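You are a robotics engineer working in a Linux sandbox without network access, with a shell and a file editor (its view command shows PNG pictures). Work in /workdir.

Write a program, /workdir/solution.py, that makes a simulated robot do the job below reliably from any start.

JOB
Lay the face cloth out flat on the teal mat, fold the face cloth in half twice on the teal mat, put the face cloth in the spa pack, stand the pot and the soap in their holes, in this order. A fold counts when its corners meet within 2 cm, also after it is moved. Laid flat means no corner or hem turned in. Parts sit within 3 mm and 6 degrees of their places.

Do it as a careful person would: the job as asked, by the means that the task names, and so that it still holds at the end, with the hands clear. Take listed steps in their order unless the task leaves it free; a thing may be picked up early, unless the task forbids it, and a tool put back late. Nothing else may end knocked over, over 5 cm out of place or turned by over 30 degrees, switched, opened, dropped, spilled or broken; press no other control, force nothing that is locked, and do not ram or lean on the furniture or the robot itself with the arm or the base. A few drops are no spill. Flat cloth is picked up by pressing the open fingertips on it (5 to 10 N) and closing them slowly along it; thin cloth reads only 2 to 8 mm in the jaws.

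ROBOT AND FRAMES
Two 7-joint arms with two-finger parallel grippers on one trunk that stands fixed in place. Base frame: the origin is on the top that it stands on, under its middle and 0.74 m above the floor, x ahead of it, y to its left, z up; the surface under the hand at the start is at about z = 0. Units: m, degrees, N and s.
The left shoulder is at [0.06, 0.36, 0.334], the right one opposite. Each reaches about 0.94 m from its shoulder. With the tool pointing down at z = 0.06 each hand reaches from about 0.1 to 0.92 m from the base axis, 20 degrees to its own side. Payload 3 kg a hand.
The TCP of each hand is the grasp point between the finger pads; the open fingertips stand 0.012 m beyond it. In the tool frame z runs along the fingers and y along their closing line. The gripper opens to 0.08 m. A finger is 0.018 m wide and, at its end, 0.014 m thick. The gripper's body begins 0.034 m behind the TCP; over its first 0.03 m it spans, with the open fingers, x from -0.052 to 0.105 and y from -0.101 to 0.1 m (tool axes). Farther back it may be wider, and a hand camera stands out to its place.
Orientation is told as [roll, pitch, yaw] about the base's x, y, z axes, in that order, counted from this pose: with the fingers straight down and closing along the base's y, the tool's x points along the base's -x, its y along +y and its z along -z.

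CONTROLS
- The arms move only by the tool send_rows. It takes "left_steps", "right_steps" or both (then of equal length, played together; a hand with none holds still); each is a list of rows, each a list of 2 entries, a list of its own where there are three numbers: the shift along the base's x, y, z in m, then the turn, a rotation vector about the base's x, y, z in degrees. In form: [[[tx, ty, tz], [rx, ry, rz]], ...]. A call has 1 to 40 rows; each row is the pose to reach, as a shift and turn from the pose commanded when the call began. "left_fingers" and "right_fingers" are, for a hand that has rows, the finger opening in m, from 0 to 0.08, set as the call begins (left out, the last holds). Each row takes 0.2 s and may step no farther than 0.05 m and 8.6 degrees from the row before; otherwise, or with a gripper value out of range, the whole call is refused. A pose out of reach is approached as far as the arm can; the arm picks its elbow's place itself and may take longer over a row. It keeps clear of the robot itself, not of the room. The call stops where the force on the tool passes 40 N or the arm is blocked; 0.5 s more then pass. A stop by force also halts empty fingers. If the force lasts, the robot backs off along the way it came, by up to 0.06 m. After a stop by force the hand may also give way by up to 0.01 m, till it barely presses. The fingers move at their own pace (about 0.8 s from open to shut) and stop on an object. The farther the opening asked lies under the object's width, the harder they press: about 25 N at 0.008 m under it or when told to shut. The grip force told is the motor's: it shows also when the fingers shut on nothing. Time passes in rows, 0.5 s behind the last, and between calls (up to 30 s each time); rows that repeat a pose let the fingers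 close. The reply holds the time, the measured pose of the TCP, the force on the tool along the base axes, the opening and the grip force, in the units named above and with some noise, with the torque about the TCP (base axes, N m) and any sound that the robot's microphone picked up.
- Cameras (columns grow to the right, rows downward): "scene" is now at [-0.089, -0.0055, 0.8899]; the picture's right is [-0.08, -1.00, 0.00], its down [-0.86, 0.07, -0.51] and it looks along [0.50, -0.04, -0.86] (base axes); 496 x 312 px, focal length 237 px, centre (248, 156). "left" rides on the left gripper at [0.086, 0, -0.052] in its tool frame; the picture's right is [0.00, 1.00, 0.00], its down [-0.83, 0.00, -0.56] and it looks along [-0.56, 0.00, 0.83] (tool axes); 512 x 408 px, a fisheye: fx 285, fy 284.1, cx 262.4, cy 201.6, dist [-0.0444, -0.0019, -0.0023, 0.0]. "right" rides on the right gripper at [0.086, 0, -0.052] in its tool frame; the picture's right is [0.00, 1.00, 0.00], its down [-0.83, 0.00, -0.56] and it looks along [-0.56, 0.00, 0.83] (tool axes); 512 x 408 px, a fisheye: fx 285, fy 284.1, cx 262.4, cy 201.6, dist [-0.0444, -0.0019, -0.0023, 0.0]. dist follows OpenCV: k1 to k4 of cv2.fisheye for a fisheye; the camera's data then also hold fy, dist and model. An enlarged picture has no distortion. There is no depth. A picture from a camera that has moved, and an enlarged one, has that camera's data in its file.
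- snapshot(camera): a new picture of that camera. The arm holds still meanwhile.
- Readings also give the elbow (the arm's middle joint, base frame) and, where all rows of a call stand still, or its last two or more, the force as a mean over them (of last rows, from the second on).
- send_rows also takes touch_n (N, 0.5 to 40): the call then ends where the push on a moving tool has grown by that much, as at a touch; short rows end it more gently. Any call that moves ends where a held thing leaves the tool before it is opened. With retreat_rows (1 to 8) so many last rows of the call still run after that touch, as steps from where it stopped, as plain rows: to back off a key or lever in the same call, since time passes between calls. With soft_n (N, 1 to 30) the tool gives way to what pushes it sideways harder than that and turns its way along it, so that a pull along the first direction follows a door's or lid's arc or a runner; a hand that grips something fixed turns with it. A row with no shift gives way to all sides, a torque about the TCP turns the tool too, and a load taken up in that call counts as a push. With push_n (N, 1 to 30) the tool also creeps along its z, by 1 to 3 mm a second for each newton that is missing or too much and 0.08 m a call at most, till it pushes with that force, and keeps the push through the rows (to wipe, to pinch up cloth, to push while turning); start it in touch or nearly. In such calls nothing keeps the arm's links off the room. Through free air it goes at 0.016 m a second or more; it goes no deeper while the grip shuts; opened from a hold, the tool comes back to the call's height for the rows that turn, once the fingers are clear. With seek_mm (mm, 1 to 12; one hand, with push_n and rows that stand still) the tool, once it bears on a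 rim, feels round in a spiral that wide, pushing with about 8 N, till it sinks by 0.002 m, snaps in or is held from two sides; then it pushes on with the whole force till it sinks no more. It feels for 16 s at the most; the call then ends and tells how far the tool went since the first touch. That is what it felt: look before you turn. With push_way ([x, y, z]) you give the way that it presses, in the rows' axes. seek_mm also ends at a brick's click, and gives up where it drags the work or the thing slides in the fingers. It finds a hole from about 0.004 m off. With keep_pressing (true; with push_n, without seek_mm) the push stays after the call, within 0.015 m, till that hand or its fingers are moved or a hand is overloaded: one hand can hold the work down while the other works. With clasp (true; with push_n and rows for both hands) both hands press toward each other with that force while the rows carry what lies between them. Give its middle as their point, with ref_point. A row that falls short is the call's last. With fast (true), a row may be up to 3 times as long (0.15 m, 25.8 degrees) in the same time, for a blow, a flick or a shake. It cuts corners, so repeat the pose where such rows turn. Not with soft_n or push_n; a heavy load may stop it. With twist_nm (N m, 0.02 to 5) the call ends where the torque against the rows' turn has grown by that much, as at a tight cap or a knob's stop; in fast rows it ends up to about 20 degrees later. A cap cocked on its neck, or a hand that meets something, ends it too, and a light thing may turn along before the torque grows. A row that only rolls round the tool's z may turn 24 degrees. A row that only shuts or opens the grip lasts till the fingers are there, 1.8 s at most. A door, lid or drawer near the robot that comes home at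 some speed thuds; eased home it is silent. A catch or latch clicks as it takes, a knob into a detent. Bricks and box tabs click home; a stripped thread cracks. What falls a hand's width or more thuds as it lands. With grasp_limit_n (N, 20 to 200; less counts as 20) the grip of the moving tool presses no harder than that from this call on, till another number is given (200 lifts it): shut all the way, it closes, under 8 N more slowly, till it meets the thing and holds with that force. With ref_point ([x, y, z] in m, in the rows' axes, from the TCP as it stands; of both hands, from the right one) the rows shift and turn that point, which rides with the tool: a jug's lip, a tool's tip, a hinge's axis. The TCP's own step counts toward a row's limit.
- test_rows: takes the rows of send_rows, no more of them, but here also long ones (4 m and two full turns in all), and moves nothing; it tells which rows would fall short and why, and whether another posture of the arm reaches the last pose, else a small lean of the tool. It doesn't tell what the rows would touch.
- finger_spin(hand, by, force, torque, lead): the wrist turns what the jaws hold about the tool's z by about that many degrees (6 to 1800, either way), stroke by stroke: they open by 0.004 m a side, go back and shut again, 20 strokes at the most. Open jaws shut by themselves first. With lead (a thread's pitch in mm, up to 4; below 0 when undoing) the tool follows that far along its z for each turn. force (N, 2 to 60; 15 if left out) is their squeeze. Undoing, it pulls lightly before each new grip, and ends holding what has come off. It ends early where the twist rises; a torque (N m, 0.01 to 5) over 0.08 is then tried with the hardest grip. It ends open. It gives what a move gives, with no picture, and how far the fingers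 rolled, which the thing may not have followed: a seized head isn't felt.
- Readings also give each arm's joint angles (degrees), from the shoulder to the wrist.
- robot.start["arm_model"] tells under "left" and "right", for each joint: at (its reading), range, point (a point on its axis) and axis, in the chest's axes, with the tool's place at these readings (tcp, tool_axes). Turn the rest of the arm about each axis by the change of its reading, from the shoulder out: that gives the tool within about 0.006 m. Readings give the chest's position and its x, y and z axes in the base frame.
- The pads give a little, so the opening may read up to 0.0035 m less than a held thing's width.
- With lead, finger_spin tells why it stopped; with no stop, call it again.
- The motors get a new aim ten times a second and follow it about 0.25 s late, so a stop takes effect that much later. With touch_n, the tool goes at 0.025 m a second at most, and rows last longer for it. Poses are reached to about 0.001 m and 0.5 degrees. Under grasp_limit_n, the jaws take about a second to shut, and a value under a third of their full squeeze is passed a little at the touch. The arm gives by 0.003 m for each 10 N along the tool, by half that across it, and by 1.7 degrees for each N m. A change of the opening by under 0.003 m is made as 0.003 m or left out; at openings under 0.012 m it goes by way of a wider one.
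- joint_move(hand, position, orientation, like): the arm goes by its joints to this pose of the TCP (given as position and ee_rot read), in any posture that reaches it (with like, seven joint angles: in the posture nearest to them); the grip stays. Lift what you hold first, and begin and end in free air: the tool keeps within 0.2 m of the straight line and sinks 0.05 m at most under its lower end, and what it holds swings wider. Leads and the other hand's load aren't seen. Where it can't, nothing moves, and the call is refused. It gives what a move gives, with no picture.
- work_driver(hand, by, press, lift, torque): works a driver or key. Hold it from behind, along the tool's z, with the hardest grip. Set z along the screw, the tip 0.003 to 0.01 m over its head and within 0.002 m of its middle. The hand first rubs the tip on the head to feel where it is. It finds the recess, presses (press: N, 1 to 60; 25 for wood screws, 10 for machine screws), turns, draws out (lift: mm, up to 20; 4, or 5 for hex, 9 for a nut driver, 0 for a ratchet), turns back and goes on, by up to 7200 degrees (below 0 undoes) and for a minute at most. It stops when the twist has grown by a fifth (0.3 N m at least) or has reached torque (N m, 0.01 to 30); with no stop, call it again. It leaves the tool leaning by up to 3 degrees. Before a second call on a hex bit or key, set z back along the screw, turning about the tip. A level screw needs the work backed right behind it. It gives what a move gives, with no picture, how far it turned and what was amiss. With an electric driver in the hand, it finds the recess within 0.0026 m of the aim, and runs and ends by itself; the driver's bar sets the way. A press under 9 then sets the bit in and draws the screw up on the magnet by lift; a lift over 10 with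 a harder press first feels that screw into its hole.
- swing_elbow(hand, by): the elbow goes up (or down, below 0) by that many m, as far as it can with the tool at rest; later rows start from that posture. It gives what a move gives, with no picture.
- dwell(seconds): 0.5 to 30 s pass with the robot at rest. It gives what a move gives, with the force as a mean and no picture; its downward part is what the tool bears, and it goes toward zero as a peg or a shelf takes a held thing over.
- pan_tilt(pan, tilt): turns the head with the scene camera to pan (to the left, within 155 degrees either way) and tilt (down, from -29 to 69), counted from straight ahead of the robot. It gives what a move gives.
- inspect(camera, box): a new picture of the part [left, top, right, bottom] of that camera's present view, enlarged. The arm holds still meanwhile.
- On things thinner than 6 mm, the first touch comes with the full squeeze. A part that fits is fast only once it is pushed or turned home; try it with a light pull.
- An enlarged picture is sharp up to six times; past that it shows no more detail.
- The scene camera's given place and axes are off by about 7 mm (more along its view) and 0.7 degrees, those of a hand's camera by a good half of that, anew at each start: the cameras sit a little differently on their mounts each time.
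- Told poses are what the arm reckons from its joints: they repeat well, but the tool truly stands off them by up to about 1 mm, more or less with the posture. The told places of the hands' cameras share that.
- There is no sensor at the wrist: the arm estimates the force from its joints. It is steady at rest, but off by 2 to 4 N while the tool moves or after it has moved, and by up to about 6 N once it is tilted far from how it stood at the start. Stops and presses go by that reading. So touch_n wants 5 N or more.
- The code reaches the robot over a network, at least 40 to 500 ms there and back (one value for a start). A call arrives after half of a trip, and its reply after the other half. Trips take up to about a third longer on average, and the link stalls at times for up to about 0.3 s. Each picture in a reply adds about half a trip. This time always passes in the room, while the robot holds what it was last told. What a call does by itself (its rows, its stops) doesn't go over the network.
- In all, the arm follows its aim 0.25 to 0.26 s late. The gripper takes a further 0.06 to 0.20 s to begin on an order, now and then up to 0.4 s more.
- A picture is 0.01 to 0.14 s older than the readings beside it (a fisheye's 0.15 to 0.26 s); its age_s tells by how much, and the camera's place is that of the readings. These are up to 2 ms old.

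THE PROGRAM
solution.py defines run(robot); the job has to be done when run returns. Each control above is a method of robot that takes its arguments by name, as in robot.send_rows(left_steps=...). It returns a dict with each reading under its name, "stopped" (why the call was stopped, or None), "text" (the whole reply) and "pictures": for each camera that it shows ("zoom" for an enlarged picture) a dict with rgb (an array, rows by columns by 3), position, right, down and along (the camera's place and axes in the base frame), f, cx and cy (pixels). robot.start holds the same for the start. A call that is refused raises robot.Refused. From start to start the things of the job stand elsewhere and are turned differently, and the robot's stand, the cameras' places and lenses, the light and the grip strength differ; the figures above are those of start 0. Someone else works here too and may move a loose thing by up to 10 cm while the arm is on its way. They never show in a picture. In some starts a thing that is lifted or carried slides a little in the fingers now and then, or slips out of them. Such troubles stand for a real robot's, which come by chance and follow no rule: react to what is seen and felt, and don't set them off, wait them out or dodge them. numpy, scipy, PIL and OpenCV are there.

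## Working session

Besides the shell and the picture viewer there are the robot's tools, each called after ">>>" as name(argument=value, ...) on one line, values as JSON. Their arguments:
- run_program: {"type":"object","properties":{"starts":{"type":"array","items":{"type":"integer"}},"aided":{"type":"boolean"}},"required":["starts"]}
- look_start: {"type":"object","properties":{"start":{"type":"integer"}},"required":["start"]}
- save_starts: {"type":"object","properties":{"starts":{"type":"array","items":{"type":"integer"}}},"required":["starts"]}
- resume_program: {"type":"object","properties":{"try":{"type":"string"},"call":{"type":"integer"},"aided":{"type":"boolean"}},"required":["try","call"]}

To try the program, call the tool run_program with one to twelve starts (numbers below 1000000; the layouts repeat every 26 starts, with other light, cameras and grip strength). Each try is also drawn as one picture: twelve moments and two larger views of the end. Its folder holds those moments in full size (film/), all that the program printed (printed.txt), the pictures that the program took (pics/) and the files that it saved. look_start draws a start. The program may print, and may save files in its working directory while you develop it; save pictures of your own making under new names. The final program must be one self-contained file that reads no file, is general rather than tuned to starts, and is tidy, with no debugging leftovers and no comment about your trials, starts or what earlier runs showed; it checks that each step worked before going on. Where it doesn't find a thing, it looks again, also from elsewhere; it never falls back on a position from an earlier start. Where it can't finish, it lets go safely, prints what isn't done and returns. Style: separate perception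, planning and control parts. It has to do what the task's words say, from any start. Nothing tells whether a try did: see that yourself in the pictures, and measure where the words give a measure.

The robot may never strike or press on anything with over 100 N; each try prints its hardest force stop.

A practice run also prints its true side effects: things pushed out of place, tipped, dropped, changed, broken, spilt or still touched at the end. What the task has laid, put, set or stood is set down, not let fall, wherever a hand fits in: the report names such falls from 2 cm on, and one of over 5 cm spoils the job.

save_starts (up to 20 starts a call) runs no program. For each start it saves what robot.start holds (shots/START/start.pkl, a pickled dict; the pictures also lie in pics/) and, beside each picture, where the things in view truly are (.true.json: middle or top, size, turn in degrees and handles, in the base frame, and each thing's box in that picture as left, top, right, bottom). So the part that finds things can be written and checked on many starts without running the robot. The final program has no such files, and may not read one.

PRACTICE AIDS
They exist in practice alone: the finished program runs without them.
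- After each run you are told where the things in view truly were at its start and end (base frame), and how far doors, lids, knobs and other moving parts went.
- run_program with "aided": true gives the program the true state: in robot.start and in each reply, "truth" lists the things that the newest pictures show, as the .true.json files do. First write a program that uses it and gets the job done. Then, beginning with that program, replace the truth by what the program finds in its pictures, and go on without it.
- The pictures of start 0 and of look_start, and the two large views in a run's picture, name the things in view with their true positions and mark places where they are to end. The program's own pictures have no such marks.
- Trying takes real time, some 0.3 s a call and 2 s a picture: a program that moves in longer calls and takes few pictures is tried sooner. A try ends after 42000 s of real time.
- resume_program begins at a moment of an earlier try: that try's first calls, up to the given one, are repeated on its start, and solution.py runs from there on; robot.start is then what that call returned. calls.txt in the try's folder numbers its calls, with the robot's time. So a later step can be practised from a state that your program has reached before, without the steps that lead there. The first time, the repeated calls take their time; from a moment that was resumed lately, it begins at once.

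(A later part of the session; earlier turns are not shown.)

View /workdir/view/m.png

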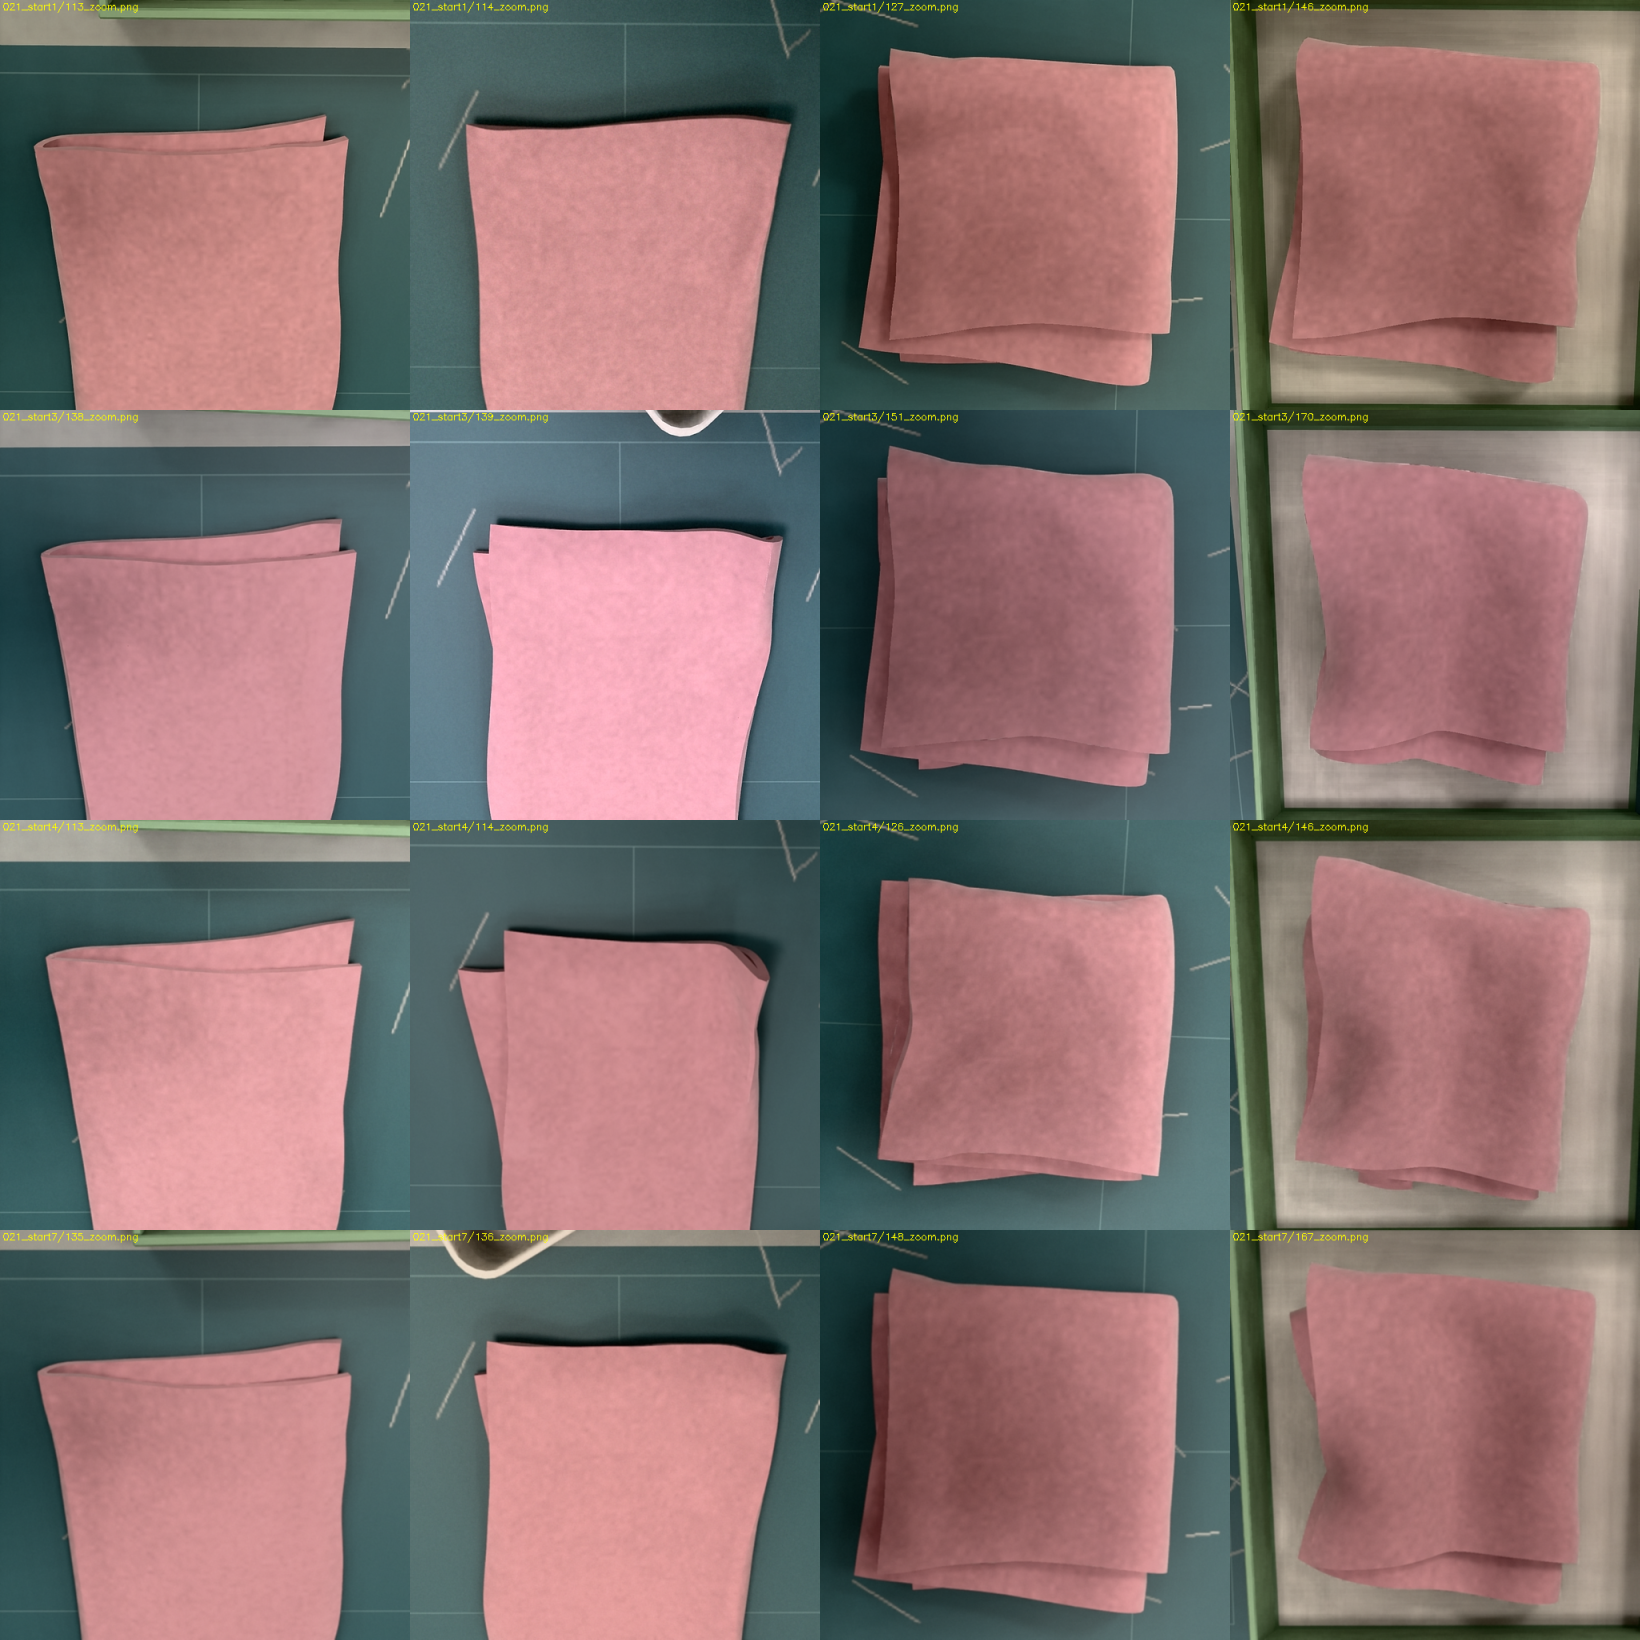

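```bash
cd /workdir; for n in $(seq -w 1 20); do d=$(ls -d runs/0${n}_start* 2>/dev/null | head -1); [ -n "$d" ] && echo "$n: $(ls -d runs/0${n}_start* | sed 's/.*start//' | tr '\n' ' ') $(wc -l < $d/solution.py 2>/dev/null)"; done; for f in 6 7 8 9 10; do echo "#### p$f"; cat src/p$f.py; done
```

```text
02: 1  
03: 0  69
04: 0  69
05: 1  77
06: 1  83
07: 5 8  93
08: 11 12 2 5 7 8  92
09: 7  83
10: 7  81
11: 0 11 12 2 5 6 8 9  131
12: 0 11 12 2 3 4 5 6 7 8 9  195
13: 11 12 2 28 31 37 38 5 54 57 80 83  235
15: 11 12 2 28 31 37 38 5 54 57 80 83  243
16: 106 109 11 12 2 28 31 37 38 5 57 80  288
17: 106 11 12 2 28 31 38 5 57 63 80 83  286
18: 106 11 12 2 28 31 38 5 57 63 80 83  303
19: 0 1 10 12 2 3 4 5 6 7 8 9  284
20: 25  
#### p6
VAR=[ # kind, over, w, end
 ('A',0.012,0.03,'back'),('A',0.012,0.03,'high'),('A',0.005,0.03,'mid'),('A',0.005,0.04,'back'),
 ('A',-0.003,0.035,'mid'),('A',-0.003,0.025,'mid'),('A',0.002,0.022,'high'),('B',0.010,0.03,'mid'),
 ('B',0.004,0.04,'mid'),('C',0.012,0.03,'mid'),('D',0.012,0.03,'mid'),('A',-0.008,0.045,'back')]
def pairk(c,sep,th,z,dy):
    e=unit(th); return (*(np.array(c)+e*sep/2),z,th-180+dy),(*(np.array(c)-e*sep/2),z,th-dy)
def pinch_var(r,a,b,cen,V):
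    kind,over,w,_=V
    a=a[:2];b=b[:2]
    if a[1]<b[1]: a,b=b,a
    e=(a-b)/np.linalg.norm(a-b); n=np.array([e[1],-e[0]])
    if n@(cen[:2]-a)<0: n=-n
    th=ang(e); s=np.sign(n[0])
    if kind=='A': side,inn,dy=0.014,over+w/2,0
    if kind=='B': side,inn,dy=0.008+w/2,over,90
    if kind=='C': side=inn=(over+w/2)*0.707+0.004; dy=-45*s
    if kind=='D': side=inn=0.022; dy=45*s
    pl=a-e*side+n*inn; pr=b+e*side+n*inn
    sep=np.linalg.norm(pl-pr); m=(pl+pr)/2
    go(r,[pairk(m,sep,th,z,dy) for z in(0.07,0.035,0.017)],fingers={'left':w,'right':w})
    pinch(r,['left','right'])
    return m,sep,th,n,dy,inn
def sides(c): return np.round([np.linalg.norm(c[i,:2]-c[(i+1)%4,:2]) for i in range(4)],3)
def run(robot):
    quiet()
    import time,os; T0=time.time(); st=int(os.getcwd().split('start')[-1])
    r=R(robot); V=VAR[STARTS.index(st)]; print('VAR',V)
    yc,c,t=first(robot,r,st)
    for k in range(2):
        i,j=[(0,1),(2,3)][k]
        m,sep,th,n,dy,inn=pinch_var(r,c[i],c[j],np.array(t['centre']),V)
        d=-1 if n[0]>0 else 1
        P=lambda x,z: pairk((x,yc),sep,90,z,dy)
        xe=0.5+d*(0.15-inn-0.012)
        go(r,[pairk(m,sep,th,0.06,dy),pairk(m+n*0.15,sep,th,0.25,dy),P(xe-d*0.31,0.33)]); r.show('up'); rep(r,'hang'); robot.snapshot(camera='right')
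        L=[P(xe-d*0.30,0.29),P(xe-d*0.05,0.065)]
        L+={'back':[P(xe+d*0.012,0.048),P(xe+d*0.008,0.036),P(xe-d*0.008,0.022)],'high':[P(xe,0.052)],'mid':[P(xe,0.048),P(xe,0.034)]}[V[3]]
        go(r,L,step=0.035); r.show('laid'); rep(r,'held'); robot.snapshot(camera='right')
        go(r,[L[-1]],fingers={'left':0.05,'right':0.05}); robot.snapshot(camera='right')
        c,t=look(r,yc,'lay%d'%(k+2)); print('RES lay',V,t['lies_open'],t['top_z'],sides(c))
    m,sep,th,n,dy,inn=pinch_var(r,c[0],c[1],np.array(t['centre']),V)
    tgt=(c[2][:2]+c[3][:2])/2; e=tgt-n*(inn+0.02)
    L=[pairk(m+(e-m)*f,sep,th,z,dy) for f,z in[(0.03,0.04),(0.25,0.09),(0.5,0.11),(0.75,0.09),(0.95,0.055),(1,0.04)]]
    go(r,L,step=0.025); r.show('folded'); rep(r,'held'); print('target',c[2],c[3])
    robot.snapshot(camera='right')
    go(r,[L[-1]],fingers={'left':0.05,'right':0.05}); robot.snapshot(camera='right')
    c,t=look(r,yc,'fold1'); print('RES fold',V,t['lies_open'],t['top_z'],np.round(c[0]-c[3],3),np.round(c[1]-c[2],3))
    # fold 2: right end onto left end
    cen=np.array(t['centre'][:2]); R_=(c[1,:2]+c[2,:2])/2; L_=(c[0,:2]+c[3,:2])/2
    n=(L_-R_)/np.linalg.norm(L_-R_); q=np.array([n[1],-n[0]])
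    off=q*((cen-R_)@q)
    over,w=[(0.012,0.04),(0.004,0.04),(-0.004,0.045),(0.012,0.055)][STARTS.index(st)%4]
    inn=over+w/2; p=R_+off+n*inn; yaw=ang(n)-90
    via(r,{'left':[(0.45,0.3,0.29,-60)]})
    via(r,{'right':[(*p,z,yaw) for z in(0.08,0.04,0.022)]},fingers={'right':w}); pinch(r,['right'])
    e=L_+off-n*(inn+0.02)
    L=[(*(p+(e-p)*f),z,yaw) for f,z in[(0.03,0.045),(0.25,0.095),(0.5,0.115),(0.75,0.10),(0.95,0.065),(1,0.05)]]
    via(r,{'right':L[:3]},step=0.025); r.show('mid'); zoom(r,'mid')
    via(r,{'right':L[3:]},step=0.025); r.show('folded2'); zoom(r,'held')
    via(r,{'right':[L[-1]]},fingers={'right':0.06})
    via(r,{'right':[here(r,'right',0.06)]})
    c,t=look(r,yc,'fold2'); print('RES fold2',over,w,t['lies_open'],t['top_z'],np.round(c-c.mean(0),3).tolist())
    print('real',time.time()-T0)
STARTS=[2,28,54,80,5,31,57,83,12,38,11,37]
#### p7
STARTS=[2,28,54,80,5,31,57,83,12,38,11,37]
def run(robot):
    quiet()
    import time,os; T0=time.time(); st=int(os.getcwd().split('start')[-1]); k=STARTS.index(st)
    r=R(robot)
    yc,c,t=flat(robot,r,st,[0.065,0.08,0.095][k%3])
    # fold 1 by the middle, laid toward -x (spine near, hems far)
    w=[0.035,0.045][k%2]; zr=[0.028,0.045][k//2%2]
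    a=(c[0,:2]+c[3,:2])/2; b=(c[1,:2]+c[2,:2])/2; e=(a-b)/np.linalg.norm(a-b); th=ang(e)
    pl=a-e*0.018; pr=b+e*0.018; sep=np.linalg.norm(pl-pr); m=(pl+pr)/2
    down(r,{'left':(*pl,th-180),'right':(*pr,th)},z=0.016,fingers={'left':w,'right':w}); pinch(r,['left','right'])
    xe=0.44
    go(r,[pair(m,sep,th,0.10),pair(m,sep,th,0.17),pair((xe+0.19,yc),sep,90,0.175)],step=0.03); rep(r,'hang'); robot.snapshot(camera='right')
    go(r,[pair((xe+0.16,yc),sep,90,0.15),pair((xe+0.03,yc),sep,90,zr+0.015),pair((xe,yc),sep,90,zr)],step=0.025); rep(r,'held'); robot.snapshot(camera='right')
    go(r,[pair((xe,yc),sep,90,zr)],fingers={'left':0.05,'right':0.05})
    c,t=look(r,yc,'fold1'); print('RES fold1',w,zr,t['lies_open'],t['top_z'],np.round(c[0]-c[3],3),np.round(c[1]-c[2],3))
    # fold 2 by the middle, laid toward +y
    w=[0.045,0.06,0.06][k%3]; zr=[0.035,0.05][k%2]; roll=[0,0,25][k//4]
    cen=np.array(t['centre'][:2]); L_=(c[0,:2]+c[3,:2])/2; R_=(c[1,:2]+c[2,:2])/2
    n=(L_-R_)/np.linalg.norm(L_-R_); q=np.array([n[1],-n[0]]); mid=(L_+R_)/2
    p=mid+q*((cen-mid)@q+[0.0,0.0,0.025][k%3]); yaw=ang(n)-90
    via(r,{'right':[(0.5,-0.4,0.29,20)]})
    down(r,{'left':(*p,yaw)},z=0.016,fingers={'left':w}); pinch(r,['left'])
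    ye=yc+0.06; x=p[0]
    via(r,{'left':[(*p,0.10,yaw),(*p,0.17,yaw),(x,ye-0.19,0.18,0)]},step=0.03); zoom(r,'hang'); robot.snapshot(camera='left')
    E=(x,ye,zr+roll*0.0008,0,0,-roll)
    via(r,{'left':[(x,ye-0.16,0.15,0),(x,ye-0.03,zr+0.015+roll*0.0008,0,0,-roll),E]},step=0.025); r.show('laid'); zoom(r,'held'); robot.snapshot(camera='left')
    via(r,{'left':[E]},fingers={'left':0.06})
    via(r,{'left':[here(r,'left',0.08)]})
    c,t=look(r,yc,'fold2'); print('RES fold2',w,zr,roll,t['lies_open'],t['top_z'],spread(c))
    # transfer by the spine
    over,w=[(-0.005,0.05),(0.01,0.05),(-0.005,0.07),(0.01,0.065)][k%4]
    cen=np.array(t['centre'][:2]); p=cen+[0,0.071-over-w/2]
    via(r,{'right':[(0.5,-0.4,0.29,20)]})
    down(r,{'left':(*p,0)},z=0.014,zs=0.06,fingers={'left':w}); robot.snapshot(camera='left'); pinch(r,['left']); robot.snapshot(camera='left')
    via(r,{'left':[(*p,0.06,0),(*(p-[0,0.08]),0.15,0),(*(p-[0,0.10]),0.22,0)]},step=0.03); r.show('up'); zoom(r,'hang'); robot.snapshot(camera='left')
    B=thing(robot.start,'spa pack','top'); b=np.array(B['top'][:2]); yaw=B['yaw']%180-90; n=unit(yaw+90)
    e=b+n*0.045
    via(r,{'left':[(*(b-n*0.085),0.22,yaw),(*(b-n*0.085),0.165,yaw)]})
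    E=(*e,0.05,yaw)
    via(r,{'left':[(*(b-n*0.065),0.14,yaw),(*(e-n*0.02),0.06,yaw),E]},step=0.025); robot.snapshot(camera='left')
    via(r,{'left':[E]},fingers={'left':0.05})
    via(r,{'left':[(*e,0.12,yaw),(*(b-[0.05,0]),0.25,yaw)]})
    r.last=dict(r.last,truth=robot.snapshot(camera='left')['truth'])
    c,t=rep(r,'pack'); print('RES pack',over,w,t['lies_open'],t['top_z'],spread(c),'off',np.round(t['centre'][:2]-b,3))
    print('real',time.time()-T0)
#### p8
STARTS=[2,28,80,106,5,31,57,109,12,38,11,37]
F2=[(0,0.04,0),(0,0.04,1),(0,0.04,-1),(0.03,0.04,0),(0.03,0.05,1),(0.03,0.05,-1),(0.055,0.04,0),(0.055,0.05,0),(-0.03,0.04,0),(0,0.032,0),(0.015,0.045,0),(0.045,0.045,1)]
TR=[('spine',-0.004,0.05,12,0),('spine',-0.004,0.065,12,0),('spine',-0.004,0.05,12,1),('spine',-0.004,0.065,12,1),('spine',-0.004,0.04,15,0),('spine',0.02,0.08,0,0),
    ('crease',-0.004,0.05,12,0),('crease',-0.004,0.065,12,1),('corner',-0.004,0.06,12,0),('bow',0.0,0.075,0,0),('open',0.015,0.07,0,0),('spine',-0.004,0.08,10,0)]
def run(robot):
    quiet()
    import time,os; T0=time.time(); st=int(os.getcwd().split('start')[-1]); k=STARTS.index(st)
    r=R(robot)
    yc,c,t=flat(robot,r,st,0.065)
    c,t=fold1(robot,r,yc,c,xe=0.45)
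    off,w,sh=F2[k]
    cen=np.array(t['centre'][:2]); L_=(c[0,:2]+c[3,:2])/2; R_=(c[1,:2]+c[2,:2])/2
    n=(L_-R_)/np.linalg.norm(L_-R_); q=np.array([n[1],-n[0]]); mid=(L_+R_)/2
    p=mid+q*((cen-mid)@q+off); yaw=ang(n)-90
    via(r,{'right':[(0.5,-0.45,0.29,20)]})
    down(r,{'left':(*p,yaw)},z=0.016,fingers={'left':w})
    if sh: stepped(r,'left',w,n*sh)
    else: pinch(r,['left'])
    x=0.51+off; Y=np.array([0,1.0])
    via(r,{'left':[(*p,0.10,yaw),(*p,0.18,yaw)]},step=0.03); c,t=fresh(r,'left'); print('RES hang',F2[k],np.round(c[:,2]*1000),rel(c,Y))
    for d,roll in[(-1,0),(-1,40),(1,40),(1,0)]:
        ye=yc+0.02+d*0.07; zr=0.03+roll*0.0008
        via(r,{'left':[(*r.cmd['left'][0][:2],0.10,0,0,0),(x,ye-d*0.19,0.18,0)]},step=0.035)
        E=(x,ye,zr,0,0,-d*roll)
        via(r,{'left':[(x,ye-d*0.16,0.15,0),(x,ye-d*0.03,zr+0.012,0,0,-d*roll),E]},step=0.025)
        c,t=fresh(r,'left'); print('RES  lay',d,roll,rel(c,Y))
    via(r,{'left':[E]},fingers={'left':0.06})
    kind,over,w,roll,stp=TR[k]
    for rep_ in range(4):
        cen=np.array(t['centre'][:2])
        via(r,{'left':[here(r,'left',0.06),(cen[0]+0.075,cen[1],0.25,0,25)]})
        o=robot.snapshot(camera='left'); t=thing(o,'face cloth'); c=np.array(t['own_corners']); cen=np.array(t['centre'][:2])
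        print('RES packet',TR[k] if rep_==0 else '',t['lies_open'],t['top_z'],rel(c,Y))
        if rep_==3: break
        P=cloth_points(o['pictures']['left'],cen,0.02)
        n={'spine':Y,'crease':np.array([-1.0,0]),'corner':unit(135),'bow':unit(135),'open':-Y}[kind]; q=np.array([n[1],-n[0]])
        band=P[np.abs((P-cen)@q)<(0.02 if kind not in('corner','bow') else 0.04)]; tip=band[np.argmax(band@n)]
        if kind not in('corner','bow'): tip=cen+n*((tip-cen)@n)
        print('tip',tip,(tip-cen)@n)
        p=tip-n*(over+w/2); yaw=ang(n)-90; s=1
        if kind=='bow': p=tip-n*0.03; yaw=-45
        yaw=(yaw+180)%360-180
        if yaw>50 or yaw<-150: yaw=(yaw+360)%360-180; s=-1
        down(r,{'left':(*p,yaw,0,-s*roll)},z=0.012,zs=0.06,fingers={'left':w})
        if rep_==0: robot.snapshot(camera='left')
        if stp: stepped(r,'left',w,-n)
        else: pinch(r,['left'])
        robot.snapshot(camera='left'); p=r.cmd['left'][0][:2].copy(); Lh=0.17 if kind not in('corner','bow') else 0.22
        via(r,{'left':[(*p,0.06,yaw,0,-s*roll),(*(p-n*0.08),0.15,yaw),(*(p-n*0.10),Lh+0.03,yaw)]},step=0.03); c,t=fresh(r,'left'); print('hang',np.round(c[:,2]*1000))
        e=np.array([0.51,yc+0.02])+n*(Lh/2-0.04); E=(*e,0.05,yaw,0,-s*roll)
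        via(r,{'left':[(*(e-n*(Lh-0.02)),Lh,yaw),(*(e-n*(Lh-0.045)),Lh-0.025,yaw),(*(e-n*0.02),0.06,*E[3:]),E]},step=0.025); c,t=fresh(r,'left')
        via(r,{'left':[E]},fingers={'left':0.05})
    print('real',time.time()-T0)
#### p9
STARTS=[2,28,80,106,5,31,57,83,12,38,11,63]
#     w, over, lat, zrel
F2=[(0.055,0.003,0.075,0.045),(0.055,0.012,0.075,0.055),(0.065,0.003,0.075,0.055),(0.055,0.003,0.05,0.045),(0.055,0.012,0.05,0.055),(0.065,0.003,0.05,0.045),
    (0.05,0.003,0.035,0.045),(0.06,0.010,0.035,0.055),(0.05,-0.004,0.06,0.04),(0.06,-0.004,0.06,0.045),(0.07,0.012,0.06,0.055),(0.048,0.008,0.06,0.045)]
def run(robot):
    quiet()
    import time,os; T0=time.time(); st=int(os.getcwd().split('start')[-1]); k=STARTS.index(st)
    r=R(robot); Y=np.array([0,1.0]); X=np.array([1.0,0])
    yc,c,t=flat(robot,r,st,0.065)
    print('RES f1 variant',k%4)
    c,t=fold1(robot,r,yc,c,xe=0.45,**[{},dict(roll=40),dict(bias=0.009),{}][k%4])
    if k%4==3:
        a=c[3,:2]+[-0.035,-0.03]; b=c[2,:2]+[-0.035,0.03]; z=[0.021,0.019,0.017][k//4]; d=np.array([-0.012,-0.003])
        via(r,{'left':[(*a,0.06,-90),(*a,0.03,-90),(*a,z,-90)],'right':[(*b,0.06,90),(*b,0.03,90),(*b,z,90)]},fingers={'left':0.02,'right':0.02}); r.show('touch')
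        via(r,{'left':[(*(a+d),z,-90),(*(a+d),z,-90),(*(a+d),0.04,-90)],'right':[(*(b+d),z,90),(*(b+d),z,90),(*(b+d),0.04,90)]},step=0.004)
        c0=c; c,t=look(r,yc,'drag'); print('RES drag',z,np.round((c-c0)[:,:2]*1000).tolist(),np.round((c[0]-c[3])*1000),np.round((c[1]-c[2])*1000))
    w,over,lat,zr=F2[k]; inn=over+w/2
    K=(c[0,:2]+c[3,:2])/2; R_=(c[1,:2]+c[2,:2])/2; n=(K-R_)/np.linalg.norm(K-R_); q=np.array([n[1],-n[0]])
    p=K-n*inn-q*lat; yaw=ang(n)-90
    via(r,{'right':[(0.5,-0.45,0.29,20)]})
    down(r,{'left':(*p,yaw)},z=0.016,fingers={'left':w}); pinch(r,['left']); robot.snapshot(camera='left')
    x=0.58-lat; yp=yc+0.01; H=0.30-inn
    via(r,{'left':[(*p,0.06,yaw),(*(p-n*0.12),0.22,yaw),(x,yp+0.13,H+0.03,0)]},step=0.035); t=zoom(r,'hang'); c=np.array(t['own_corners']); print('RES hang',F2[k],np.round((c-r.pos('left'))*1000).astype(int).tolist())
    via(r,{'left':[(x,yp+0.10,H-0.01,0),(x,yp-0.07,H-0.135,0),(x,yp-0.085,H-0.155,0)]},step=0.025); t=zoom(r,'half'); c=np.array(t['own_corners']); F=(c[1,:2]+c[2,:2])/2
    print('RES half',np.round((c[1]-c[2])*1000),'F',np.round((F-[0.58,yp+0.075])*1000))
    e=F-Y*(inn+0.008)-X*lat; s=r.cmd['left'][0]
    E=(*e,zr,0)
    via(r,{'left':[(*(s[:2]+(e-s[:2])*0.5),s[2]-0.015,0),(*(s[:2]+(e-s[:2])*0.85),zr+0.018,0),E]},step=0.02); t=zoom(r,'over'); robot.snapshot(camera='left')
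    via(r,{'left':[E]},fingers={'left':w})
    def above(tag,cen):
        via(r,{'left':[here(r,'left',0.06),(cen[0]+0.075,cen[1],0.25,0,25)]})
        o=robot.snapshot(camera='left'); t=thing(o,'face cloth'); c=np.array(t['own_corners'])
        print('RES',tag,t['lies_open'],t['top_z'],rel(c,Y)); return c,t,o
    c,t,o=above('fold2',(0.5,yp)); print('RES land',np.round(((c[0,:2]+c[3,:2])/2-e-Y*inn-X*lat)*1000),'bottom moved',np.round(((c[1,:2]+c[2,:2])/2-F)*1000))
    w,over,zr=[(0.07,0.015,0.05),(0.08,0.012,0.055),(0.07,0.008,0.06)][k%3]; inn=over+w/2
    cen=np.array(t['centre'][:2]); P=cloth_points(o['pictures']['left'],cen,0.015); tip=P[np.abs(P[:,0]-cen[0])<0.02][:,1].max()
    p=np.array([cen[0]+[0.0,0.02][k//3%2],tip-inn])
    down(r,{'left':(*p,0)},z=0.014,zs=0.06,fingers={'left':w}); pinch(r,['left']); robot.snapshot(camera='left')
    via(r,{'left':[(*p,0.06,0),(*(p-[0,0.06]),0.14,0),(*(p-[0,0.07]),0.22,0)]},step=0.03); zoom(r,'hang')
    B=thing(robot.start,'spa pack','top'); b=np.array(B['top'][:2]); yaw=B['yaw']%180-90; n=unit(yaw+90)
    b2=b+(p[0]-cen[0])*unit(yaw); e=b2+n*(0.08-inn-0.008)
    via(r,{'left':[(*(b2-n*0.08),0.22,yaw),(*(b2-n*0.08),0.145,yaw)]})
    E=(*e,zr,yaw)
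    via(r,{'left':[(*(b2-n*0.06),0.12,yaw),(*(e-n*0.015),zr+0.01,yaw),E]},step=0.025); robot.snapshot(camera='left')
    via(r,{'left':[E]},fingers={'left':w})
    c,t,o=above('pack %s'%((w,over,zr),),b); print('RES off',np.round((t['centre'][:2]-b)*1000))
    print('real',time.time()-T0)
#### p10
STARTS=[2,28,80,106,5,31,57,83,12,38,11,63]
#     w, over, lat, push
F2=[(0.042,0.003,0.025,8),(0.05,0.003,0.025,12),(0.042,-0.002,0.025,12),(0.042,0.003,0.045,12),(0.05,0.003,0.045,8),(0.045,-0.002,0.045,8),
    (0.042,0.003,0.07,8),(0.05,-0.002,0.07,12),(0.045,0.010,0.03,8),(0.036,0.003,0.03,12),(0.045,0.010,0.055,12),(0.055,-0.002,0.035,8)]
def pinchp(r,hands,push):
    still={h:(None,None) for h in hands}
    r.move(still,hold=2,push_n=push); r.show('press')
    r.move(still,push_n=push,fingers={h:0 for h in hands}); r.show('shut')
def fold1b(robot,r,yc,c,L,xe=0.45,w=0.04):
    a=(c[0,:2]+c[3,:2])/2; b=(c[1,:2]+c[2,:2])/2; e=(a-b)/np.linalg.norm(a-b); th=ang(e)
    pl=a-e*0.018; pr=b+e*0.018; sep=np.linalg.norm(pl-pr); m=(pl+pr)/2
    down(r,{'left':(*pl,th-180),'right':(*pr,th)},z=0.016,fingers={'left':w,'right':w}); pinch(r,['left','right'])
    def P(dx,z,l):
        p=pair((xe+dx,yc),sep,90,z); return ((*p[0],0,l),(*p[1],0,-l))
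    go(r,[pair(m,sep,th,0.10),pair(m,sep,th,0.17),P(0.17,0.18,L)],step=0.03); rep(r,'hang')
    go(r,[P(0.15,0.14,L),P(0.11,0.11,min(L,50)),P(0.03,0.05,min(L,20)),P(0,0.028,0)],step=0.025)
    go(r,[P(0,0.028,0)],fingers={'left':0.05,'right':0.05})
    c,t=look(r,yc,'fold1'); print('RES fold1',L,t['lies_open'],t['top_z'],np.round((c[0]-c[3])*1000),np.round((c[1]-c[2])*1000))
    return c,t
def run(robot):
    quiet()
    import time,os; T0=time.time(); st=int(os.getcwd().split('start')[-1]); k=STARTS.index(st)
    r=R(robot); Y=np.array([0,1.0]); X=np.array([1.0,0])
    yc,c,t=flat(robot,r,st,0.065)
    c,t=fold1b(robot,r,yc,c,[45,65,85][k%3])
    w,over,lat,push=F2[k]; inn=over+w/2
    K=(c[0,:2]+c[3,:2])/2; R_=(c[1,:2]+c[2,:2])/2; n=(K-R_)/np.linalg.norm(K-R_); q=np.array([n[1],-n[0]])
    K=K+n*((c[3,:2]-K)@n)
    p=K-n*inn-q*lat; yaw=ang(n)-90
    via(r,{'right':[(0.5,-0.48,0.29,20)]})
    for tr in range(2):
        down(r,{'left':(*p,yaw)},z=0.016,fingers={'left':w}); pinchp(r,['left'],push)
        if r.last['left_width']>0.0062: break
        w+=0.012; inn=over+w/2; p=K-n*inn-q*lat
        via(r,{'left':[here(r,'left',0.0)]},fingers={'left':w}); via(r,{'left':[here(r,'left',0.05)]})
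    robot.snapshot(camera='left')
    e=R_-q*lat+n*(inn+w/2+0.010)
    L=[(*(p+(e-p)*f),z,yaw) for f,z in[(0.03,0.04),(0.25,0.09),(0.5,0.11),(0.75,0.095),(0.95,0.06),(1,0.045)]]
    via(r,{'left':L},step=0.02); t=zoom(r,'held'); print('RES held',F2[k],rel(np.array(t['own_corners']),Y)); robot.snapshot(camera='left')
    via(r,{'left':[L[-1]]},fingers={'left':0.07})
    def above(tag,cen):
        via(r,{'left':[here(r,'left',0.06),(cen[0]+0.075,cen[1],0.25,0,25)]})
        o=robot.snapshot(camera='left'); t=thing(o,'face cloth'); c=np.array(t['own_corners'])
        print('RES',tag,t['lies_open'],t['top_z'],rel(c,Y),np.round(c[:,2]*1000).astype(int)); return c,t,o
    cen=R_+n*0.075-q*0.075
    c,t,o=above('fold2',cen)
    for l in (0.03,0.11):
        if t['top_z']<0.043 and max(c[0,2],c[3,2])<0.032: break
        s=R_-q*l
        via(r,{'left':[(*(s+n*0.11),0.08,yaw),(*(s+n*0.11),0.042,yaw),(*(s+n*0.085),0.038,yaw),(*(s+n*0.055),0.042,yaw),(*(s+n*0.02),0.056,yaw),(*(s+n*0.0),0.056,yaw)]},fingers={'left':0.0},step=0.015)
        c,t,o=above('swept',cen)
    w,over,zr,push=[(0.07,0.012,0.05,12),(0.08,0.006,0.05,12),(0.075,0.015,0.05,16),(0.07,-0.004,0.05,12)][k%4]; inn=over+w/2
    cen=np.array(t['centre'][:2]); P=cloth_points(o['pictures']['left'],cen,0.015); tip=P[np.abs(P[:,0]-cen[0])<0.02][:,1].min()
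    p=np.array([cen[0]+[0.0,0.025,0.045][k//4],tip+inn])
    down(r,{'left':(*p,0)},z=0.014,zs=0.06,fingers={'left':w}); pinchp(r,['left'],push); robot.snapshot(camera='left')
    via(r,{'left':[(*p,0.06,0),(*(p+[0,0.06]),0.14,0),(*(p+[0,0.07]),0.22,0)]},step=0.03); zoom(r,'hang')
    B=thing(robot.start,'spa pack','top'); b=np.array(B['top'][:2]); yaw=B['yaw']%180-90; n=-unit(yaw+90)
    b2=b+(p[0]-cen[0])*unit(yaw); e=b2+n*(0.07-inn-0.008)
    via(r,{'left':[(*(b2-n*0.08),0.22,yaw),(*(b2-n*0.08),0.145,yaw)]})
    E=(*e,zr,yaw)
    via(r,{'left':[(*(b2-n*0.06),0.12,yaw),(*(e-n*0.015),zr+0.01,yaw),E]},step=0.025); robot.snapshot(camera='left')
    via(r,{'left':[E]},fingers={'left':w})
    c,t,o=above('pack %s'%((w,over,push),),b); print('RES off',np.round((t['centre'][:2]-b)*1000))
    print('real',time.time()-T0)bash: runs/002_start1/solution.py: No such file or directory
bash: runs/020_start25/solution.py: No such file or directory
```

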